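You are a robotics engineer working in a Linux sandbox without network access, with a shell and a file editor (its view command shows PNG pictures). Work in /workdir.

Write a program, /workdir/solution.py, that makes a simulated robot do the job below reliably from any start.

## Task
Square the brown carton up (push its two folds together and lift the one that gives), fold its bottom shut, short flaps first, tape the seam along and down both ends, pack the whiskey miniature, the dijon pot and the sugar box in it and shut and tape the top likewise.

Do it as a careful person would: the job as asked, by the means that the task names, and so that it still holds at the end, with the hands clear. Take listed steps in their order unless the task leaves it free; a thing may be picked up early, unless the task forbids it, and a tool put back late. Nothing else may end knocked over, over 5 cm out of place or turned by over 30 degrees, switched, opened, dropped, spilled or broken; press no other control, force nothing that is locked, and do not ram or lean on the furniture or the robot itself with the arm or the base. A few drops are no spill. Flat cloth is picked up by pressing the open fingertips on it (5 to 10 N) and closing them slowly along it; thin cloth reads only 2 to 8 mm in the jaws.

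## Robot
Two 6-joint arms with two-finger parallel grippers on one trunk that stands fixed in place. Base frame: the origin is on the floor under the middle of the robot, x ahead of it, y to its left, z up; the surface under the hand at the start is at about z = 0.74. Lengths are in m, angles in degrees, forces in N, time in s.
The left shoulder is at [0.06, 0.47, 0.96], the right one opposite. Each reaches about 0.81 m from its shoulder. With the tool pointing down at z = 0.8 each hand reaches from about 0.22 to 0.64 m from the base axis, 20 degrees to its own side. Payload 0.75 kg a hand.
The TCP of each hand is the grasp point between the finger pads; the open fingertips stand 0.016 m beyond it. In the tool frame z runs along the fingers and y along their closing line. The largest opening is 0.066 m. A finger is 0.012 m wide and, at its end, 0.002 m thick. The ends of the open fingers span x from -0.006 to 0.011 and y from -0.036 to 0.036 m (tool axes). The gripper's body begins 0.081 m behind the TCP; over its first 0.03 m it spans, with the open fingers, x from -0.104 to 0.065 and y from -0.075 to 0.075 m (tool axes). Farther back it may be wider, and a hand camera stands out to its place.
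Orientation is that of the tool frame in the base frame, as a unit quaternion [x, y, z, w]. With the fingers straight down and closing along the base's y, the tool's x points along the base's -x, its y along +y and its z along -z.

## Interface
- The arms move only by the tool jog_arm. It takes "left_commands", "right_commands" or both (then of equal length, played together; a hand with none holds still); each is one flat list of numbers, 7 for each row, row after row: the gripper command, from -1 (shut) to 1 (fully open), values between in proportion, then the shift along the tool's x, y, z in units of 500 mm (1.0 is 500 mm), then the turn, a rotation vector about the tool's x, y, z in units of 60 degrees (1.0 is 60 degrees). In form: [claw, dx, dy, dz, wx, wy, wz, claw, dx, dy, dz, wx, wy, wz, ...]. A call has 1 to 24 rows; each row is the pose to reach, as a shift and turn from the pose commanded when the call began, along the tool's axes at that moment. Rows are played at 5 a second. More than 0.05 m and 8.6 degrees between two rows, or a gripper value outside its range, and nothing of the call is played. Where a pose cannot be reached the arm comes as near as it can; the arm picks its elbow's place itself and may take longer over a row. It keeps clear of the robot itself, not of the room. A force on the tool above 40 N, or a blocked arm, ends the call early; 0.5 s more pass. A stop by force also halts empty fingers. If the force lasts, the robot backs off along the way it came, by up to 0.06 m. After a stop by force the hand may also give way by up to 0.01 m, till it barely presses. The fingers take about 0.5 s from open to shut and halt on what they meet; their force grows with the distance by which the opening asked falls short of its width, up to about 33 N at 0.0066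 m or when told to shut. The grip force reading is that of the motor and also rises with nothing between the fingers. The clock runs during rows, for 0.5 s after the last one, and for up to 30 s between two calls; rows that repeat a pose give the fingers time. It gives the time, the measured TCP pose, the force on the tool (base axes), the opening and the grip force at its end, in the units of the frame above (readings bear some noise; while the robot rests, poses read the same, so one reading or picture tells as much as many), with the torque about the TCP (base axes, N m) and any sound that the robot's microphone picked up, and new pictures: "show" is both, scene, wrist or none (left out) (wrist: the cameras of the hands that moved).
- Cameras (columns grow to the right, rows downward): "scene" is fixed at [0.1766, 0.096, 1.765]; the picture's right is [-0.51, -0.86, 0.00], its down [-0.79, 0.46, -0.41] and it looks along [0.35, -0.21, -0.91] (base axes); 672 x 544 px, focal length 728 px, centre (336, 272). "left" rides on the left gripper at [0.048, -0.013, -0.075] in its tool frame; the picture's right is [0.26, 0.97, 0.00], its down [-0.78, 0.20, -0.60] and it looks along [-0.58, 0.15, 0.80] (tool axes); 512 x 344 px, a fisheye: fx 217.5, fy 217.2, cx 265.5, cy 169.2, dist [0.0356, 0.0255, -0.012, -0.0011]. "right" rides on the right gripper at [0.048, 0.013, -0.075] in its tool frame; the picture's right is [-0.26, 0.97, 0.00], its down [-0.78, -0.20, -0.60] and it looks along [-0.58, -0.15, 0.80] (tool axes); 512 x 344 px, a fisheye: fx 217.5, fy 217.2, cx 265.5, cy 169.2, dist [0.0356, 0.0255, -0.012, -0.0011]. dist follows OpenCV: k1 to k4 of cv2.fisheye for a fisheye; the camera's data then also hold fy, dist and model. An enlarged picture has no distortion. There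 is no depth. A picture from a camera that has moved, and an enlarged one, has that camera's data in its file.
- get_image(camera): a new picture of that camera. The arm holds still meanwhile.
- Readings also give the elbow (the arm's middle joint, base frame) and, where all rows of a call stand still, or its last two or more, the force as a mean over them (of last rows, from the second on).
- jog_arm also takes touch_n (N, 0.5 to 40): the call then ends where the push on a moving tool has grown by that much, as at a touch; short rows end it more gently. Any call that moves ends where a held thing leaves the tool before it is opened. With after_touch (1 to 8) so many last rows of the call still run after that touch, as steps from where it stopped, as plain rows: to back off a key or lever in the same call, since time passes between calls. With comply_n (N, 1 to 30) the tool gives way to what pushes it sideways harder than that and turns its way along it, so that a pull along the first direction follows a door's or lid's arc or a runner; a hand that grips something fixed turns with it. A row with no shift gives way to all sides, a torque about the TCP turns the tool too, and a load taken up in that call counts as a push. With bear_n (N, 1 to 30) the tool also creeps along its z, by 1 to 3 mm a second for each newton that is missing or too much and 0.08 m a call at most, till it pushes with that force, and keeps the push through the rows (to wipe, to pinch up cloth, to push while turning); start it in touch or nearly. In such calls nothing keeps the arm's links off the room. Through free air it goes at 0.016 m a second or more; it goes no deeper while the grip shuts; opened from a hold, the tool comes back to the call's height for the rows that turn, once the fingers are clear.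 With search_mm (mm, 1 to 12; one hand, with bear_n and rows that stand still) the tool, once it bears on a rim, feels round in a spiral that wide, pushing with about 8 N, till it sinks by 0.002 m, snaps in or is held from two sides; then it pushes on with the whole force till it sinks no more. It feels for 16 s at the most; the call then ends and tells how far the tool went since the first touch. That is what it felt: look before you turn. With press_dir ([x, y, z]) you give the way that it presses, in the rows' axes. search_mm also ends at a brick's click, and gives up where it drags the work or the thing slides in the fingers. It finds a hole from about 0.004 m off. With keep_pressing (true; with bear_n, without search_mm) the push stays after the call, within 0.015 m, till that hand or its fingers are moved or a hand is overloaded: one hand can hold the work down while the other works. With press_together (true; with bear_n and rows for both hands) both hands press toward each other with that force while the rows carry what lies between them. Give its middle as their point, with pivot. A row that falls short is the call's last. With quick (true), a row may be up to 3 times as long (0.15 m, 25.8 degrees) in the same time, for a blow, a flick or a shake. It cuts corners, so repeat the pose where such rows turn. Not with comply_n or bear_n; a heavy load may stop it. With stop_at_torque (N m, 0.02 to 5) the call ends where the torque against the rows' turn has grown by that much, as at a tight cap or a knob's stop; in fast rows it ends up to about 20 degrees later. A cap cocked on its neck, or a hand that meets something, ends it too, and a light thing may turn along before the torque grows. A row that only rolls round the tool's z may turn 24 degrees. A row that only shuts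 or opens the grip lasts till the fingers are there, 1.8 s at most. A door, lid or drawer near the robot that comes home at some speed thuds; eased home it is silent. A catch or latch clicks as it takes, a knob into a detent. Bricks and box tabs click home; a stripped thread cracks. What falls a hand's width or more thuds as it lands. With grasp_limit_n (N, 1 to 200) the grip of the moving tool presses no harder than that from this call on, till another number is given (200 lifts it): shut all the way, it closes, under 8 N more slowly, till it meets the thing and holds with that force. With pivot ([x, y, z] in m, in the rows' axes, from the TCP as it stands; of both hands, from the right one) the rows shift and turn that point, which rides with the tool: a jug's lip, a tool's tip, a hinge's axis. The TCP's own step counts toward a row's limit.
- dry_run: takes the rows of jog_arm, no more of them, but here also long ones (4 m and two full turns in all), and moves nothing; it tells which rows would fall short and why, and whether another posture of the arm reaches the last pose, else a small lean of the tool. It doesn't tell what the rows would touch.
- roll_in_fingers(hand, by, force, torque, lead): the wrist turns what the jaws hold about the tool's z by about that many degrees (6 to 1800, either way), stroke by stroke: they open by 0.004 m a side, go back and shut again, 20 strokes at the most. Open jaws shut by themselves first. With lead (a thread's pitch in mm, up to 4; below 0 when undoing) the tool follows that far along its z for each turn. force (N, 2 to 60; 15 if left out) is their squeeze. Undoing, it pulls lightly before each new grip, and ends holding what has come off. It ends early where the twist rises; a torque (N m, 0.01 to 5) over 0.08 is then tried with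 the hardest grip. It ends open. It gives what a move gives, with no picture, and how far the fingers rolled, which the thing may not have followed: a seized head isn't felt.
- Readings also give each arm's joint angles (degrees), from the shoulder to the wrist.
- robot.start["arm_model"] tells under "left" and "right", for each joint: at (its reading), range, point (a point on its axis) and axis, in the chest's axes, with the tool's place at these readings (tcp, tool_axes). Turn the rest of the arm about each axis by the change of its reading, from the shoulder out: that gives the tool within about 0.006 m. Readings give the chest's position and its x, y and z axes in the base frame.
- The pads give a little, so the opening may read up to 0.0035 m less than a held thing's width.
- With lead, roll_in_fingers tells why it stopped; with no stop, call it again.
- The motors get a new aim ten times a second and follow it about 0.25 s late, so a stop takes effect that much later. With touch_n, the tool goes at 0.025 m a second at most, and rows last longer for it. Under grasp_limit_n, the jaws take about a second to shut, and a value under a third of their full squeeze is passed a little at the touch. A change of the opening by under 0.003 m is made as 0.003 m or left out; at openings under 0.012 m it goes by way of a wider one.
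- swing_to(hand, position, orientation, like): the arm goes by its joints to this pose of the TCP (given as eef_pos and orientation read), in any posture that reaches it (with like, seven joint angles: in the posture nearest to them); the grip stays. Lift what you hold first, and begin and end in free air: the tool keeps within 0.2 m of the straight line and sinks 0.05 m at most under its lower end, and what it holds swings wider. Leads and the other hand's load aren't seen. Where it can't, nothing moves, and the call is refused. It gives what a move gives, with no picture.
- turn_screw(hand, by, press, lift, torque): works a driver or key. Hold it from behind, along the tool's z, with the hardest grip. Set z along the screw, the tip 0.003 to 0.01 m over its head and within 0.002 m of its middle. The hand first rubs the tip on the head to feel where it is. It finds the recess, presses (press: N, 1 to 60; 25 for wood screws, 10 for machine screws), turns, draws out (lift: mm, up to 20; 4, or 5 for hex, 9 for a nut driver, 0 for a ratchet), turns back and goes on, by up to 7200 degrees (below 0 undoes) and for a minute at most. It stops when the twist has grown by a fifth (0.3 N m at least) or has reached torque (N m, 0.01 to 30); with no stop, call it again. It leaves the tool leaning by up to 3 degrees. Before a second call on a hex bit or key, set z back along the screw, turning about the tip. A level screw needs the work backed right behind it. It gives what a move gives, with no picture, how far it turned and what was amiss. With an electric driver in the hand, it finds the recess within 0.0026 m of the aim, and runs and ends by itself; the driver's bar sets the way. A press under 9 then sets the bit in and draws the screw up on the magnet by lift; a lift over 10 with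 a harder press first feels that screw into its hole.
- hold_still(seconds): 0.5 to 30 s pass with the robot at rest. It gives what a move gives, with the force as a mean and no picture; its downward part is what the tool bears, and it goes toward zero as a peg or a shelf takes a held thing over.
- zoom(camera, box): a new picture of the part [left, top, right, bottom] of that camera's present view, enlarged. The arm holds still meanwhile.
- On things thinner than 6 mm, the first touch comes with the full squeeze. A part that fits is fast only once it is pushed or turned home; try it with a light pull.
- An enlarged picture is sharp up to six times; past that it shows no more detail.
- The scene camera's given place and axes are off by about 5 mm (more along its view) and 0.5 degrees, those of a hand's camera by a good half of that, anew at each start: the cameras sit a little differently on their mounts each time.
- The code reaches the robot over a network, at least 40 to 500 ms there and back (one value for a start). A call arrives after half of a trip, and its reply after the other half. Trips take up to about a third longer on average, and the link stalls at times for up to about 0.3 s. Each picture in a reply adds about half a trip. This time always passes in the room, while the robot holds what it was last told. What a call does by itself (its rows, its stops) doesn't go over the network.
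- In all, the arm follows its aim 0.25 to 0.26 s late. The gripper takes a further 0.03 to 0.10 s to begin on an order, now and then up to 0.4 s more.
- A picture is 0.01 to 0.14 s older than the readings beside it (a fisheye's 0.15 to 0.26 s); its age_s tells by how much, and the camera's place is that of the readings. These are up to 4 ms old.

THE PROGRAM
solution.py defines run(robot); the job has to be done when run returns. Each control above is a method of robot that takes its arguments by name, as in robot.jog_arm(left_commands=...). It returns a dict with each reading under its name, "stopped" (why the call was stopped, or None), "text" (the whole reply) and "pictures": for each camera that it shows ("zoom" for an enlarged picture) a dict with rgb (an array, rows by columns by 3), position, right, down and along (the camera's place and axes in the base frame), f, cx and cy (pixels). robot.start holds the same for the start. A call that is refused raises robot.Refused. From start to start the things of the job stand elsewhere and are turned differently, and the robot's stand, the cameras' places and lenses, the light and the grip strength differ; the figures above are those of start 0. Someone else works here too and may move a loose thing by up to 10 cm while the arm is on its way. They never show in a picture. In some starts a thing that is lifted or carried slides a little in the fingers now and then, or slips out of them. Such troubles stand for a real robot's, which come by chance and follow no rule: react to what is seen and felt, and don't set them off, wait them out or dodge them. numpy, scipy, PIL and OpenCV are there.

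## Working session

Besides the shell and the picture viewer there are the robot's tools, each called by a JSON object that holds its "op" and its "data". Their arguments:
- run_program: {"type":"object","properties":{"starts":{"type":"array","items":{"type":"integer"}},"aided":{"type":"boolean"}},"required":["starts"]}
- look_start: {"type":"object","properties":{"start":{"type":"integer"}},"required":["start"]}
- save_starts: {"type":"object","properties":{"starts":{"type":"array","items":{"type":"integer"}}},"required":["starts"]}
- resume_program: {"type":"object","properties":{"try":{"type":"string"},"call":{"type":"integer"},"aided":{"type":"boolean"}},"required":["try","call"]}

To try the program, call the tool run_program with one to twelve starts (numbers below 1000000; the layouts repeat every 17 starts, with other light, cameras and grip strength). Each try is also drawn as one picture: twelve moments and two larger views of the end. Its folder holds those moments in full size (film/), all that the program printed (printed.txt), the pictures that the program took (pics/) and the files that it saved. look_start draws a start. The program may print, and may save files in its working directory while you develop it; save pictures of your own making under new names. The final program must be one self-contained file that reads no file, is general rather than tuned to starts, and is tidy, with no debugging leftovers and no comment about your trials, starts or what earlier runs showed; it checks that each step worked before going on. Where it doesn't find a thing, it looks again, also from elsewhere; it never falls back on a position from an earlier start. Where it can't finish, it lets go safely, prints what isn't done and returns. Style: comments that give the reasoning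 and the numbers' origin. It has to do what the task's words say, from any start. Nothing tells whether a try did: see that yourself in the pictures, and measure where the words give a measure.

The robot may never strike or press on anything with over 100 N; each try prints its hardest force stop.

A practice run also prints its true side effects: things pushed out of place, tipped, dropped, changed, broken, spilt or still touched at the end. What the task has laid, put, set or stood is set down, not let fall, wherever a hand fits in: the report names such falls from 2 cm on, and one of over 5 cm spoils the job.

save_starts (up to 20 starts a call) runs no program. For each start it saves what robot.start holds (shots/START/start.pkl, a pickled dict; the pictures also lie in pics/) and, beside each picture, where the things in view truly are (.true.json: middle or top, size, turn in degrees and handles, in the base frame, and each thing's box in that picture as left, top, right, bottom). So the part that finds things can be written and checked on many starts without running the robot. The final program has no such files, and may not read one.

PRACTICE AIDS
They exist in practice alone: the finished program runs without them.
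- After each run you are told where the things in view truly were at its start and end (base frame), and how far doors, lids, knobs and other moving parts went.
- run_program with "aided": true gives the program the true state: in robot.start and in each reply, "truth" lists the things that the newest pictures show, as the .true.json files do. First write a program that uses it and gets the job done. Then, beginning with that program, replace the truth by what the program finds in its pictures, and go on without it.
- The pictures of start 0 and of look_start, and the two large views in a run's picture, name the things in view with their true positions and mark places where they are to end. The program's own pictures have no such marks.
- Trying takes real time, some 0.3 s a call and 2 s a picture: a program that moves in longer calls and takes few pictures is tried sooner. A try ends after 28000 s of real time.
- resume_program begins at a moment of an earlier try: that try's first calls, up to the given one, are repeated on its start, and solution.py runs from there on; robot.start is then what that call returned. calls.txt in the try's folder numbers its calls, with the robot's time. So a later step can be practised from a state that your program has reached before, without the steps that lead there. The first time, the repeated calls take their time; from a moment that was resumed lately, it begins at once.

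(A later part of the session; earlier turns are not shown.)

```bash
cd /workdir && wc -l src/*.py && ls runs | tail -15
```

```text
   175 src/a_geometry.py
   305 src/b_rig.py
   116 src/c_fit.py
   154 src/d_things.py
   113 src/e_find.py
   169 src/f_sight.py
   181 src/g_bench.py
   213 src/h_goods.py
   235 src/i_erect.py
   228 src/j_flaps.py
   276 src/k_tape.py
    68 src/z_job.py
  2233 total
107_start4
108_start4
109_start0
109_start1
109_start2
109_start3
109_start5
109_start6
110_start0
111_start10
111_start5
111_start6
111_start7
111_start8
111_start9
```

```bash
cd /workdir && cat src/j_flaps.py
```

```text
# ---------------------------------------------------------------------------
# Folding the flaps. A crease springs back by about 11 degrees and 0.4 of the
# rest, and it is stiff against the carton's weight: each push needs a second
# hand against it.
# ---------------------------------------------------------------------------

FLAT_ENOUGH = 80  # a short flap that stands higher jams the long ones
PINCHES = (0.0125, 0.01, 0.007)  # the jaws' openings for a first, second and third pinch


def crease(bench, side):
    """The middle of an upper flap's crease, and the direction out of its wall."""
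    B = bench.carton
    out = B[:3, :3] @ SIDE_OF[side]
    half, high = (LONG, HINGE_SHORT) if side in ('far', 'near') else (SHORT, HINGE_LONG)
    return B[:3, 3] + half * out + high * Z, out


def sweep(start, end):
    """A fingertip's way, as (outward, up) from the crease, from behind a flap at one angle to another.

    Under a flap that hangs outward it first has to come in from beyond the edge.
    """
    first = max(start - 30, -88)
    angles = np.array([first, *np.linspace(first, end, 10)])
    radii = np.array([0.09 if start < -20 else 0.053] + [0.053] * 10)
    return np.column_stack([-radii * sin(angles), radii * cos(angles)])


def along_sweep(place, angles, values):
    """A value that changes with the angle at which a place of a sweep lies."""
    return np.interp(heading([place[1], -place[0]]), angles, values)


def straddling(bench, arm, side, place, width, tilt, lean=0):
    """The open hand across a crease, its inner fingertip at place.

    tilt brings the wrist outward; lean brings it along the crease, toward the shoulder.
    """
    point, out = crease(bench, side)
    along = np.cross(Z, out) * np.sign(np.cross(Z, out) @ (arm.shoulder - point))
    tilted = rot(np.cross(Z, out), tilt)
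    R = tilted @ rot(np.cross(Z, along), lean) @ aim(-Z, np.cross(along, Z))
    return tip_at(point + place[0] * out + place[1] * Z + tilted @ out * width / 2, R)


def pushing(bench, arm, place, along=0.0):
    """Shut fingers at place by the long flap on the arm's side; they steepen as it comes down."""
    point, out = crease(bench, arm.name)
    R, tilt = bench.carton[:3, :3], along_sweep(place, [0, 45, 90], [62, 52, 42])
    return tip_at(point + place[0] * out + place[1] * Z + along * R[:, 0], R @ slanted(arm, tilt))


def follow(bench, paths, jaws):
    """Go to where the paths begin, and slowly along them; jaws gives an opening, or one for each pose."""
    bench.rig.travel({arm: path[0] for arm, path in paths.items()},
                     {arm: np.ravel(widths)[0] for arm, widths in jaws.items()}, bench.carton[2, 3] + 0.14)
    bench.rig.go(paths, jaws, step=0.008)


def pinch(bench, sides, gap, tilt, lean=0):
    """Squeeze folded short flaps against the inside of their walls, so that they stay level.

    Fingertips 21 mm under the crease and 12.5 mm apart bend a flap to about 160 degrees; it springs back to 90.
    """
    def at(arm, width, up=-0.021):
        outer = np.interp(width, [gap, OPEN], [0.003, 0.009])
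        return straddling(bench, arm, sides[arm], (outer - width * cos(tilt), up + width * sin(tilt) / 2),
                          width, tilt, lean)

    rig = bench.rig
    rig.bear({arm: at(arm, OPEN) for arm in sides}, 0.02)
    extra = {arm: (arm.goal - at(arm, OPEN))[2, 3] * Z for arm in sides}
    widths = np.linspace(OPEN, gap, 11)
    rig.go({arm: [shift(at(arm, w), extra[arm]) for w in widths] for arm in sides}, dict.fromkeys(sides, widths), rest=3)
    widths = np.linspace(gap, 0.05, 5)
    rig.go({arm: [at(arm, w) for w in widths] for arm in sides}, dict.fromkeys(sides, widths), rest=1)
    rig.go({arm: at(arm, 0.05, 0.045) for arm in sides}, step=0.012)
    bench.upper.update(dict.fromkeys(sides.values(), 88.0))


def fold_bottom_ends(bench):
    """Fold both short flaps of the bottom; the carton stands with one toward each hand."""
    sides = {bench.right: 'far', bench.left: 'near'}
    for gap in PINCHES:
        follow(bench, {arm: [straddling(bench, arm, side, p, OPEN, 12) for p in sweep(bench.upper[side], 85)]
                       for arm, side in sides.items()}, dict.fromkeys(sides, OPEN))
        pinch(bench, sides, gap, 12)
        bench.inspect()
        sides = {arm: side for arm, side in sides.items() if bench.upper[side] < FLAT_ENOUGH}
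        if not sides:
            return
    raise Trouble('a short flap does not stay down')


def take_by_flap(bench, arm, end):
    """Grip the upright long flap that is to end on the arm's side, and slide the carton to the pose end."""
    rig, B = bench.rig, bench.carton
    point, out = crease(bench, arm.name)
    G = inv(B) @ pose(point + 0.045 * Z, B[:3, :3] @ DOWN)
    rig.travel({arm: shift(B @ G, 0.055 * Z)}, {arm: 0.05}, B[2, 3] + 0.135)
    rig.reach({arm: B @ G})
    rig.grip({arm: SHUT})
    rig.go({arm: [shift(blend(B, end, t) @ G, 0.002 * Z) for t in np.linspace(0, 1, 7)]}, step=0.012)
    rig.reach({arm: end @ G})
    bench.expect(end)


def turn_lengthwise(bench):
    """The gun rolls toward the robot, so the seam has to point at it."""
    for _ in range(3):
        end = bench.station(ON_FLAPS)
        take_by_flap(bench, bench.right, end)
        bench.rig.grip({bench.right: 0.04})
        bench.inspect()
        if bench.is_at(end):
            return
    raise Trouble('the carton does not turn')


def fold_side(bench, arms, along=0.0):
    """Push the long flaps on these arms' sides down, and stay on them."""
    paths = {arm: [pushing(bench, arm, p, along) for p in sweep(bench.upper[arm.name], 98)] for arm in arms}
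    follow(bench, paths, dict.fromkeys(arms, SHUT))
    bench.rig.bear({arm: path[-1] for arm, path in paths.items()}, 0.015)


def let_up(bench):
    """Both hands leave the long flaps, which spring back to about 50 degrees and so lock the short ones."""
    bench.rig.go({arm: [pushing(bench, arm, p, put(inv(bench.carton) @ arm.goal, FINGERTIP * Z)[0])
                        for p in sweep(50, 85)[::-1]] for arm in bench.arms}, step=0.015)
    bench.upper.update(far=88.0, near=88.0, left=48.0, right=48.0)
    bench.inspect()
    return min(bench.upper['left'], bench.upper['right']) > 35


def fold_sides(bench):
    """Fold both long flaps at once."""
    for _ in range(3):
        fold_side(bench, bench.arms)
        if let_up(bench):
            return
    raise Trouble('the long flaps do not fold')


def bend_out(bench, sides, end):
    """Bend upright flaps outward with the flat of the shut fingers, 50 mm from the crease."""
    def at(arm, angle, gap):
        point, out = crease(bench, sides[arm])
        across = np.eye(3) if sides[arm] == 'near' else rot(Z, 90 * arm.out[1])
        R = bench.carton[:3, :3] @ rot(X, -25 * arm.out[1]) @ across @ DOWN
        return tip_at(point + rot(np.cross(Z, out), angle) @ (0.05 * Z - gap * out), R)

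    starts = {arm: max(0.0, -bench.upper[side]) for arm, side in sides.items()}
    follow(bench, {arm: [at(arm, start, 0.025)] + [at(arm, a, 0.005) for a in np.linspace(start, end, 9)]
                   for arm, start in starts.items()}, dict.fromkeys(sides, SHUT))
    bench.rig.go({arm: [at(arm, a, 0.008) for a in np.linspace(end, 40, 4)] for arm in sides}, step=0.015)
    bench.upper.update(dict.fromkeys(sides.values(), -0.6 * (end - 18)))


def open_top(bench):
    """Bend the long flaps and the near one out of the way: the hand is wider than the carton."""
    rig, left, right = bench.rig, bench.left, bench.right

    def long_flaps():
        bend_out(bench, {arm: arm.name for arm in bench.arms}, 118)

    def near_flap():
        # Held by the far flap, in line with the pull, the carton neither tips nor swivels.
        follow(bench, {right: [straddling(bench, right, 'far', (0, up), 0, 0, 20) for up in (0.085, 0.012)]},
               {right: 0.04})
        rig.grip({right: SHUT})
        bend_out(bench, {left: 'near'}, 105)
        rig.grip({right: 0.04})

    for bend, sides, enough in ((long_flaps, ['left', 'right'], -45), (near_flap, ['near'], -35)):
        for _ in range(3):
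            bring(bench, bench.station(ON_BOTTOM))
            bend()
            bench.inspect()
            if max(bench.upper[side] for side in sides) < enough:
                break
        else:
            raise Trouble('the top flaps do not stay open')


def fold_top(bench):
    """Shut the top, short flaps first.

    The goods leave room to pinch only the far flap. The left hand holds the
    near one down till the right long flap is over it.
    """
    rig, left, right = bench.rig, bench.left, bench.right

    def near(place):
        T = straddling(bench, left, 'near', place, 0.04, along_sweep(place, [-30, 60], [25, 0]), 15)
        return shift(T, 0.03 * bench.carton[:3, 1])  # clear of the right long flap

    def far(last_width):
        """The far hand begins narrow and leaning in, for its reach."""
        way = sweep(bench.upper['far'], 85)
        widths = [along_sweep(p, [0, 60], [0.02, last_width]) for p in way]
        return [straddling(bench, right, 'far', p, w, along_sweep(p, [0, 60], [-15, 0]), 20)
                for p, w in zip(way, widths)], widths

    bring(bench, bench.station(ON_BOTTOM))
    path, widths = far(0.02)
    follow(bench, {left: [near(p) for p in sweep(bench.upper['near'], 85)], right: path}, {left: 0.04, right: widths})
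    # The outer fingertip comes to bear next to the crease, with about 15 N; that also holds the carton.
    rig.go({left: near((-0.05, -0.015)), right: shift(right.goal, 0.05 * Z)}, step=0.006)
    bench.upper.update(near=90.0, far=45.0)
    bench.inspect(right)
    for gap in PINCHES:
        path, widths = far(OPEN)
        follow(bench, {right: path}, {right: widths})
        pinch(bench, {right: 'far'}, gap, 0, 20)
        bench.inspect(right)
        if bench.upper['far'] >= FLAT_ENOUGH:
            break
    else:
        raise Trouble('the far flap does not stay down')
    fold_side(bench, [right], along=0.04)
    rig.by({left: 0.05 * Z}, step=0.008)
    fold_side(bench, [left])
    if not let_up(bench):
        fold_sides(bench)
```

```bash
cd /workdir && cat src/a_geometry.py src/b_rig.py
```

```text
import re
from collections import Counter, namedtuple

import cv2
import numpy as np
from scipy.spatial.transform import Rotation

# ---------------------------------------------------------------------------
# Geometry. Poses are 4x4 matrices, lengths in m, angles in degrees.
# ---------------------------------------------------------------------------

X, Y, Z = np.eye(3)
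FINGERTIP = 0.016  # the fingertips stand this far beyond the TCP


class Trouble(Exception):
    """A step could not be done; the message says which."""


class Slipped(Trouble):
    """What a hand held has left it."""


def sin(deg):
    return np.sin(np.radians(deg))


def cos(deg):
    return np.cos(np.radians(deg))


def norm(v):
    return float(np.linalg.norm(v))


def unit(v):
    return np.asarray(v, float) / np.linalg.norm(v)


def level(v):
    """The horizontal direction of a vector."""
    return unit([v[0], v[1], 0.0])


def heading(v):
    return float(np.degrees(np.arctan2(v[1], v[0])))


def wrap(angle, period=360.0):
    return (angle + period / 2) % period - period / 2


def rot(axis, deg):
    x, y, z = unit(axis)
    K = np.array([[0, -z, y], [z, 0, -x], [-y, x, 0]])
    return np.eye(3) + sin(deg) * K + (1 - cos(deg)) * K @ K


def rotvec(R):
    return Rotation.from_matrix(R).as_rotvec(degrees=True)


def from_rotvec(v):
    return Rotation.from_rotvec(np.array(v, float), degrees=True).as_matrix()


def pose(p=(0, 0, 0), R=np.eye(3)):
    T = np.eye(4)
    T[:3, :3], T[:3, 3] = R, p
    return T


def inv(T):
    return pose(-T[:3, :3].T @ T[:3, 3], T[:3, :3].T)


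def put(T, points):
    """Points given in the frame T, in the frame that T is given in."""
    return np.asarray(points, float) @ T[:3, :3].T + T[:3, 3]


def shift(T, d):
    return pose(T[:3, 3] + np.asarray(d, float), T[:3, :3])


def about(T, point, axis, deg):
    R = rot(axis, deg)
    return pose(point + R @ (T[:3, 3] - point), R @ T[:3, :3])


def twist(x, point):
    """The motion that turns about a point by the rotation vector x[3:] and shifts by x[:3]."""
    R = from_rotvec(x[3:6])
    return pose(point - R @ point + x[:3], R)


def blend(A, B, t):
    turn = from_rotvec(t * rotvec(A[:3, :3].T @ B[:3, :3]))
    return pose(A[:3, 3] + t * (B[:3, 3] - A[:3, 3]), A[:3, :3] @ turn)


def apart(A, B):
    """Distance and angle between two poses."""
    return norm(A[:3, 3] - B[:3, 3]), norm(rotvec(A[:3, :3].T @ B[:3, :3]))


def aim(z, y):
    """Tool axes with the fingers along z and the closing line as near to y as can be."""
    z = unit(z)
    x = unit(np.cross(y, z))
    return np.column_stack([x, np.cross(z, x), z])


def tip_at(p, R):
    """The TCP pose that puts the middle of the fingertips at p."""
    return pose(np.asarray(p, float) - FINGERTIP * R[:, 2], R)


DOWN = aim(-Z, Y)


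# ---------------------------------------------------------------------------
# Cameras
# ---------------------------------------------------------------------------

def project(pic, points):
    """Pixel (column, row) of points in a picture."""
    d = np.asarray(points, float) - pic['position']
    x, y, z = d @ pic['right'], d @ pic['down'], d @ pic['along']
    if pic.get('model') == 'fisheye':
        r = np.maximum(np.hypot(x, y), 1e-9)
        t = np.minimum(np.arctan2(r, z), 1.5)
        k = pic['dist']
        s = t * (1 + k[0] * t**2 + k[1] * t**4 + k[2] * t**6 + k[3] * t**8) / r
    else:
        s = 1 / np.maximum(z, 1e-3)
    return np.stack([pic['cx'] + pic['f'] * x * s, pic['cy'] + pic.get('fy', pic['f']) * y * s], -1)


def rays(pic, pixels):
    """Unit directions in which pixels look."""
    pixels = np.asarray(pixels, float)
    x = (pixels[..., 0] - pic['cx']) / pic['f']
    y = (pixels[..., 1] - pic['cy']) / pic.get('fy', pic['f'])
    z = np.ones_like(x)
    if pic.get('model') == 'fisheye':
        r = t = np.maximum(np.hypot(x, y), 1e-9)
        k = pic['dist']
        for _ in range(8):
            t = r / (1 + k[0] * t**2 + k[1] * t**4 + k[2] * t**6 + k[3] * t**8)
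        x, y, z = x * np.sin(t) / r, y * np.sin(t) / r, np.cos(t)
    d = x[..., None] * pic['right'] + y[..., None] * pic['down'] + z[..., None] * pic['along']
    return d / np.linalg.norm(d, axis=-1, keepdims=True)


def on_plane(pic, pixels, z):
    """Where pixels meet the level plane at height z."""
    d = rays(pic, pixels)
    return pic['position'] + d * ((z - pic['position'][2]) / np.minimum(d[..., 2], -1e-3))[..., None]


def camera_pose(pic):
    return pose(pic['position'], aim(pic['along'], pic['down']))


def moved(pic, T):
    """The picture with its camera carried along by the rigid motion T."""
    axes = {k: T[:3, :3] @ pic[k] for k in ('right', 'down', 'along')}
    return {**pic, **axes, 'position': put(T, pic['position'])}


def in_view(pic, pixels, margin=2):
    rows, cols = pic['rgb'].shape[:2]
    u, v = pixels[..., 0], pixels[..., 1]
    return (u >= margin) & (u < cols - 1 - margin) & (v >= margin) & (v < rows - 1 - margin)


# ---------------------------------------------------------------------------
# The arms
# ---------------------------------------------------------------------------

OPEN = 0.066   # widest opening of the jaws
SHUT = 0.0
CAMERA = np.array([0.048, 0, -0.075])  # in the tool frame
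CLEAR = 0.95   # a hand that stays above this height passes over the carton's flaps
DECK = (0.175, 0.833)  # x and z of the front edge of the deck that the arms stand on
# Corners of the hand in the tool frame: fingertips, rail, camera and the bracket opposite it.
HULL = np.array([[0, 0.036, 0.016], [0, -0.036, 0.016], [0, 0.075, -0.081], [0, -0.075, -0.081],
                 [0.065, 0, -0.07], [-0.104, 0.02, -0.081], [-0.104, -0.02, -0.081]])


class Arm:
    """One arm: its kinematics, how it trails its command, and what is known of its errors.

    All poses that go in and out are true ones: the offsets of the joints'
    readings, which Sight estimates, are taken care of here.
    """

    JOINTS = [0, 1, 3, 4, 5, 6]  # the third of the seven readings is a dummy
    UPPER, FORE, HAND, KINK = 0.3058, 0.300, 0.200, 11.23  # links and the upper arm's bend, from arm_model
    EASY_REACH = 0.58  # shoulder to wrist; farther out the elbow is nearly straight and hard to steer

    def __init__(self, name, start):
        self.name = name
        self.out = Y if name == 'left' else -Y  # toward its own side
        model = start['arm_model'][name]
        self.shoulder = np.add(start['chest position'], model['point'][1])
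        self.low, self.high = np.array(model['range'])[self.JOINTS].T
        self.offset = np.zeros(6)      # true joint angles minus their readings
        self.drag = np.zeros(6)        # -1 to 1: the way each joint last moved against its friction
        self.holding = None
        self.read(start)
        self.jaws = min(self.opening, OPEN)
        self.sync()

    def read(self, reply):
        get = lambda key: reply[f'{self.name}_{key}']
        self.reading = pose(get('eef_pos'), Rotation.from_quat(get('orientation')).as_matrix())
        self.force, self.torque, self.opening = np.array(get('force')), np.array(get('torque')), get('opening')
        # The pose is read more finely than the angles, so take them from it where they agree.
        coarse, fine = np.array(get('joint angles'))[self.JOINTS], self.solve(self.reading)
        self.q = fine if fine is not None and np.abs(fine - coarse).max() < 3 else coarse

    @property
    def pose(self):
        return self.chain(self.q + self.offset)[0]

    def sync(self):
        """Take the present place as the goal, and infer the command that holds the arm there."""
        self.goal_q = self.q + self.offset
        self.goal = self.pose
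        self.command = self.command_for(self.goal_q, self.drag)

    def chain(self, q):
        """The tool's pose, the joints' axes and a point on each axis."""
        s = -self.out[1]
        base = rot(Z, s * q[0])
        elbow = self.shoulder + self.UPPER * (base @ rot(Y, q[1] + self.KINK))[:, 2]
        fore = base @ rot(Y, q[1] + q[2])
        wrist = elbow + self.FORE * fore[:, 2]
        rolled = fore @ rot(Z, s * q[3])
        R = rolled @ rot(Y, q[4]) @ rot(Z, s * q[5])
        axes = np.array([s * Z, base[:, 1], base[:, 1], s * fore[:, 2], rolled[:, 1], s * R[:, 2]])
        points = np.array([self.shoulder, self.shoulder, elbow, wrist, wrist, wrist])
        return pose(wrist + self.HAND * R[:, 2], R), axes, points

    def wrist(self, T):
        return T[:3, 3] - self.HAND * T[:3, 2] - self.shoulder

    def solve(self, T):
        """Joint angles for a pose, elbow up and wrist unflipped as at the start; None if there are none."""
        w = self.wrist(T)
        d, s = norm(w), -self.out[1]
        if not 0.1 < d < self.UPPER + self.FORE - 0.001:
            return None
        slope = np.degrees(np.arctan2(np.hypot(w[0], w[1]), w[2]))
        a, b = (np.degrees(np.arccos((one**2 + d * d - other**2) / (2 * one * d)))
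                for one, other in ((self.UPPER, self.FORE), (self.FORE, self.UPPER)))
        M = (rot(Z, heading(w)) @ rot(Y, slope + b)).T @ T[:3, :3]
        q = np.array([s * heading(w), slope - a - self.KINK, a + b + self.KINK, s * heading(M[:, 2]),
                      np.degrees(np.arccos(np.clip(M[2, 2], -1, 1))), s * heading([-M[2, 0], M[2, 1]])])
        return q if (q > self.low).all() and (q < self.high).all() else None

    def easy(self, T, reach=EASY_REACH, bend=14, margin=6):
        """Is the pose well within reach, off the joints' ends, the straight wrist and the robot's deck?"""
        q, hull = self.solve(T), put(T, HULL)
        return (q is not None and norm(self.wrist(T)) <= reach and q[4] > bend
                and (q > self.low + margin).all() and (q < self.high - margin).all()
                and not ((hull[:, 0] < DECK[0] + 0.02) & (hull[:, 2] < DECK[1] + 0.05)).any())

    def lean(self, T, axis, least=0):
        """The pose tilted about its fingertips, wrist toward the shoulder, as far as the reach needs."""
        tip = put(T, [0, 0, FINGERTIP])
        sign = -np.sign(np.cross(axis, -T[:3, 2]) @ self.wrist(T))
        for angle in range(least, 50):
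            leaning = about(T, tip, axis, sign * angle)
            if norm(self.wrist(leaning)) <= self.EASY_REACH:
                break
        return leaning

    def above(self, T, height):
        """The pose raised till the whole hand clears a height, and drawn in if that is out of reach."""
        T = shift(T, Z * max(0.0, height - put(T, HULL)[:, 2].min()))
        w = self.wrist(T)
        room = np.sqrt(max((self.EASY_REACH + 0.01)**2 - w[2]**2, 0.01))
        return shift(T, -level(w) * max(0.0, np.hypot(w[0], w[1]) - room))

    def viewing(self, target, offset, spin=0):
        """A pose to look at a target from that far off it, or from nearer the shoulder if need be.

        The camera looks 36 degrees inward, at the fingertips; the free half of
        its picture is centred 15 degrees off the fingers' direction.
        """
        eye = np.add(target, offset)
        for _ in range(40):
            R = aim(target - eye, rot(Z, spin) @ Y) @ rot(Y, 15)
            T = pose(eye - R @ CAMERA, R)
            if self.easy(T):
                return T
            eye = eye + 0.01 * level(self.shoulder - eye) * np.sign(norm(self.wrist(T)) - 0.4)
        raise Trouble(f'the {self.name} hand cannot look at {np.round(target, 2)}')

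    def command_for(self, q, drag):
        """The pose to command so that the arm comes to rest at the true angles q.

        Each joint stops short by its friction and sags under the links' weight;
        the figures are fitted to readings against commands over the workspace.
        """
        T, axes, points = self.chain(q)

        def torque(weight, point, carried_by):
            return (axes * np.cross(point - points, -weight * Z)).sum(1) * (np.arange(6) < carried_by)

        own = torque(8.8, points[2], 2) + torque(6.9, points[3], 3) + torque(7.8, points[3] + 0.09 * T[:3, 2], 5)
        sag = np.array([0, 0.18, -0.12, 0.03, 0, 0]) + np.array([0, 0.142, 0.125, 0.45, 0.45, 0]) * own
        friction = np.array([0.19, 0.58, 0.3, 0.24, 0.24, 0.18]) + np.array([0, 0.068, 0.035, 0, 0, 0]) * np.abs(own)
        return self.chain(np.clip(q - self.offset - sag + friction * drag, self.low + 1, self.high - 1))[0]

    def row(self, goal, jaws, before):
        """One row of a move, after the row before."""
        q = self.solve(goal)
        if q is None or np.abs(q - before.goal_q).max() > 90:
            raise Trouble(f'the {self.name} hand cannot reach {goal[:3, 3].round(2)}')
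        drag = np.clip(before.drag + (q - before.goal_q) / 0.12, -1, 1)
        return Row(goal, q, drag, self.command_for(q, drag), jaws)


Row = namedtuple('Row', 'goal goal_q drag command jaws')


class Rig:
    """Both arms, moved along paths of true poses."""

    def __init__(self, robot):
        self.robot = robot
        self.left, self.right = self.arms = Arm('left', robot.start), Arm('right', robot.start)
        self.heard = Counter()  # how often each sound has come

    def call(self, control, **arguments):
        reply = getattr(self.robot, control)(**arguments)
        if 'left_eef_pos' in reply:
            for arm in self.arms:
                arm.read(reply)
        for sounds in re.findall(r'heard: (.*)', reply['text']):
            self.heard.update(re.findall(r'\w+', sounds))
        return reply

    def rows(self, paths, jaws, step, turn, rest):
        """The paths cut into rows that jog_arm takes; the hands pass their waypoints together."""
        paths = {arm: list(np.reshape(path, (-1, 4, 4))) for arm, path in paths.items()}
        for arm in jaws:
            paths.setdefault(arm, [arm.goal])
        count = max(map(len, paths.values()))
        widths, rows = {}, {}
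        for arm, path in paths.items():
            paths[arm] = [arm.goal] + path + path[-1:] * (count - len(path))
            width = np.broadcast_to(jaws.get(arm, arm.jaws), count)
            widths[arm] = [arm.jaws if np.ndim(jaws.get(arm)) else width[0], *width]
            rows[arm] = [Row(arm.goal, arm.goal_q, arm.drag, arm.command, widths[arm][0])]
        for i in range(count):
            gaps = np.array([apart(path[i], path[i + 1]) for path in paths.values()])
            parts = max(1, int(np.ceil((gaps / [step, turn]).max())))
            for t in np.arange(1, parts + 1) / parts:
                new = {arm: arm.row(blend(path[i], path[i + 1], t), np.interp(t, [0, 1], widths[arm][i:i + 2]),
                                    rows[arm][-1]) for arm, path in paths.items()}
                # Reversing a joint's friction can make the command jump past a row's limit.
                jumps = np.array([apart(rows[arm][-1].command, new[arm].command) for arm in new])
                pieces = max(1, int(np.ceil((jumps / [0.048, 8.3]).max())))
                for arm, row in new.items():
                    last = rows[arm][-1].command
                    rows[arm] += [row._replace(command=blend(last, row.command, (k + 1) / pieces))
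                                  for k in range(pieces)]
        return {arm: made[1:] + made[-1:] * rest for arm, made in rows.items()}

    def go(self, paths, jaws=None, step=0.028, turn=5.5, rest=0, touch=None):
        """Move each arm through its poses; jaws gives an opening, or one for each pose.

        With touch (N) the move ends where the hand meets something, and True is
        returned. Any other stop raises Trouble.
        """
        rows = self.rows(paths, jaws or {}, step, turn, rest)
        total, done = len(next(iter(rows.values()))), 0
        size = int(np.ceil(total / np.ceil(total / 24)))
        while done < total:
            arguments = {'touch_n': touch} if touch else {}
            for arm in rows:
                moves = [(row.jaws, inv(arm.command) @ row.command) for row in rows[arm][done:done + size]]
                arguments[arm.name + '_commands'] = [
                    float(v) for width, D in moves
                    for v in (np.clip(2 * width / OPEN - 1, -1, 1), *D[:3, 3] / 0.5, *rotvec(D[:3, :3]) / 60)]
            reply = self.call('jog_arm', **arguments)
            why = reply['stopped'] or ''
            at = re.search(r'row (\d+)', why)
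            done = min(total, done + (int(at.group(1)) if at else size))
            for arm in rows:
                arm.goal, arm.goal_q, arm.drag, arm.command, arm.jaws = rows[arm][done - 1]
            short = re.search(r'\w+ hand out of reach.*', reply['text'])
            # A small shortfall is worked off by the next moves.
            lacks = np.array(re.findall(r'short by ([\d.]+) m and ([\d.]+) deg', reply['text']), float)
            if len(lacks) and (lacks < [0.008, 7]).all():
                short = None
            if why or short:
                touched = 'as was asked' in why
                for arm in rows:
                    # After a touch the command keeps its lead on the arm; after other stops it has none.
                    arm.drag = arm.drag * touched
                    arm.sync()
                if touched:
                    return True
                if short or 'left the tool' not in why:
                    raise Trouble(why or short.group(0))
                # A flap that springs off a finger is reported like a lost hold.
                for arm in rows:
                    if arm.holding and arm.opening < 0.012:
                        raise Slipped(f'the {arm.holding} slipped out of the fingers')
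                ahead = {arm: made[min(done, total - 1):] for arm, made in rows.items()}
                return self.go({arm: [row.goal for row in made] for arm, made in ahead.items()},
                               {arm: [row.jaws for row in made] for arm, made in ahead.items()},
                               step, turn, 0, touch)
        return False

    def by(self, shifts, **options):
        return self.go({arm: shift(arm.goal, d) for arm, d in shifts.items()}, **options)

    def grip(self, jaws):
        """Set the openings and give the fingers time."""
        self.go({}, jaws, rest=3)

    def reach(self, paths, **options):
        """Move through free air and work off what the arms still lack at the end."""
        self.go(paths, **options)
        goals = {arm: arm.goal for arm in paths}
        for _ in range(3):
            off = {arm: T for arm, T in goals.items() if apart(arm.pose, T)[0] > 0.0015}
            if not off:
                return
            for arm in off:
                arm.sync()
            self.go(off)

    def travel(self, targets, jaws=None, height=CLEAR):
        """Up, across by the joints at a safe height, and down to the targets."""
        paths = {}
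        for arm, T in targets.items():
            ends = [arm.solve(arm.above(P, height)) for P in (arm.goal, T)]
            if ends[0] is None or ends[1] is None:
                raise Trouble(f'the {arm.name} hand has no way to {T[:3, 3].round(2)}')
            paths[arm] = ends
        count = 1 + int(max(np.abs(b - a).max() for a, b in paths.values()) / 5)
        self.go({arm: arm.above(arm.goal, height) for arm in targets})
        self.go({arm: [arm.above(arm.chain(a + (b - a) * (k + 1) / count)[0], height) for k in range(count)]
                 for arm, (a, b) in paths.items()}, jaws, step=0.04, turn=7.5)
        self.reach(targets)

    def feel(self, arm, T, force, near):
        """Move toward T till the hand meets something; returns how far short of T it is then.

        The joints' friction reads as a force, most of all when a move begins. So the first 4 mm go
        unwatched, and a touch that is not near T counts only if a firmer try gets no farther.
        """
        self.go({arm: blend(arm.goal, T, 0.004 / max(apart(arm.goal, T)[0], 0.004))})
        short = np.inf
        for firmer in (0, 8, 8, 8, 8, 8):
            if not self.go({arm: T}, step=0.004, touch=force + firmer):
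                return 0.0
            before, short = short, apart(arm.pose, T)[0]
            if short < near or before - short < 0.003:
                break
        return short

    def bear(self, goals, most, jaws=None):
        """Push on toward the goals against what resists, aiming at most that far beyond them."""
        extra = {arm: np.zeros(3) for arm in goals}
        for _ in range(4):
            self.go({arm: shift(T, extra[arm]) for arm, T in goals.items()}, jaws, step=0.006, rest=1)
            lacking = {arm: T[:3, 3] - arm.pose[:3, 3] for arm, T in goals.items()}
            if max(map(norm, lacking.values())) < 0.003:
                return
            for arm, d in lacking.items():
                extra[arm] = (extra[arm] + d) * min(1.0, most / max(norm(extra[arm] + d), 1e-6))
```

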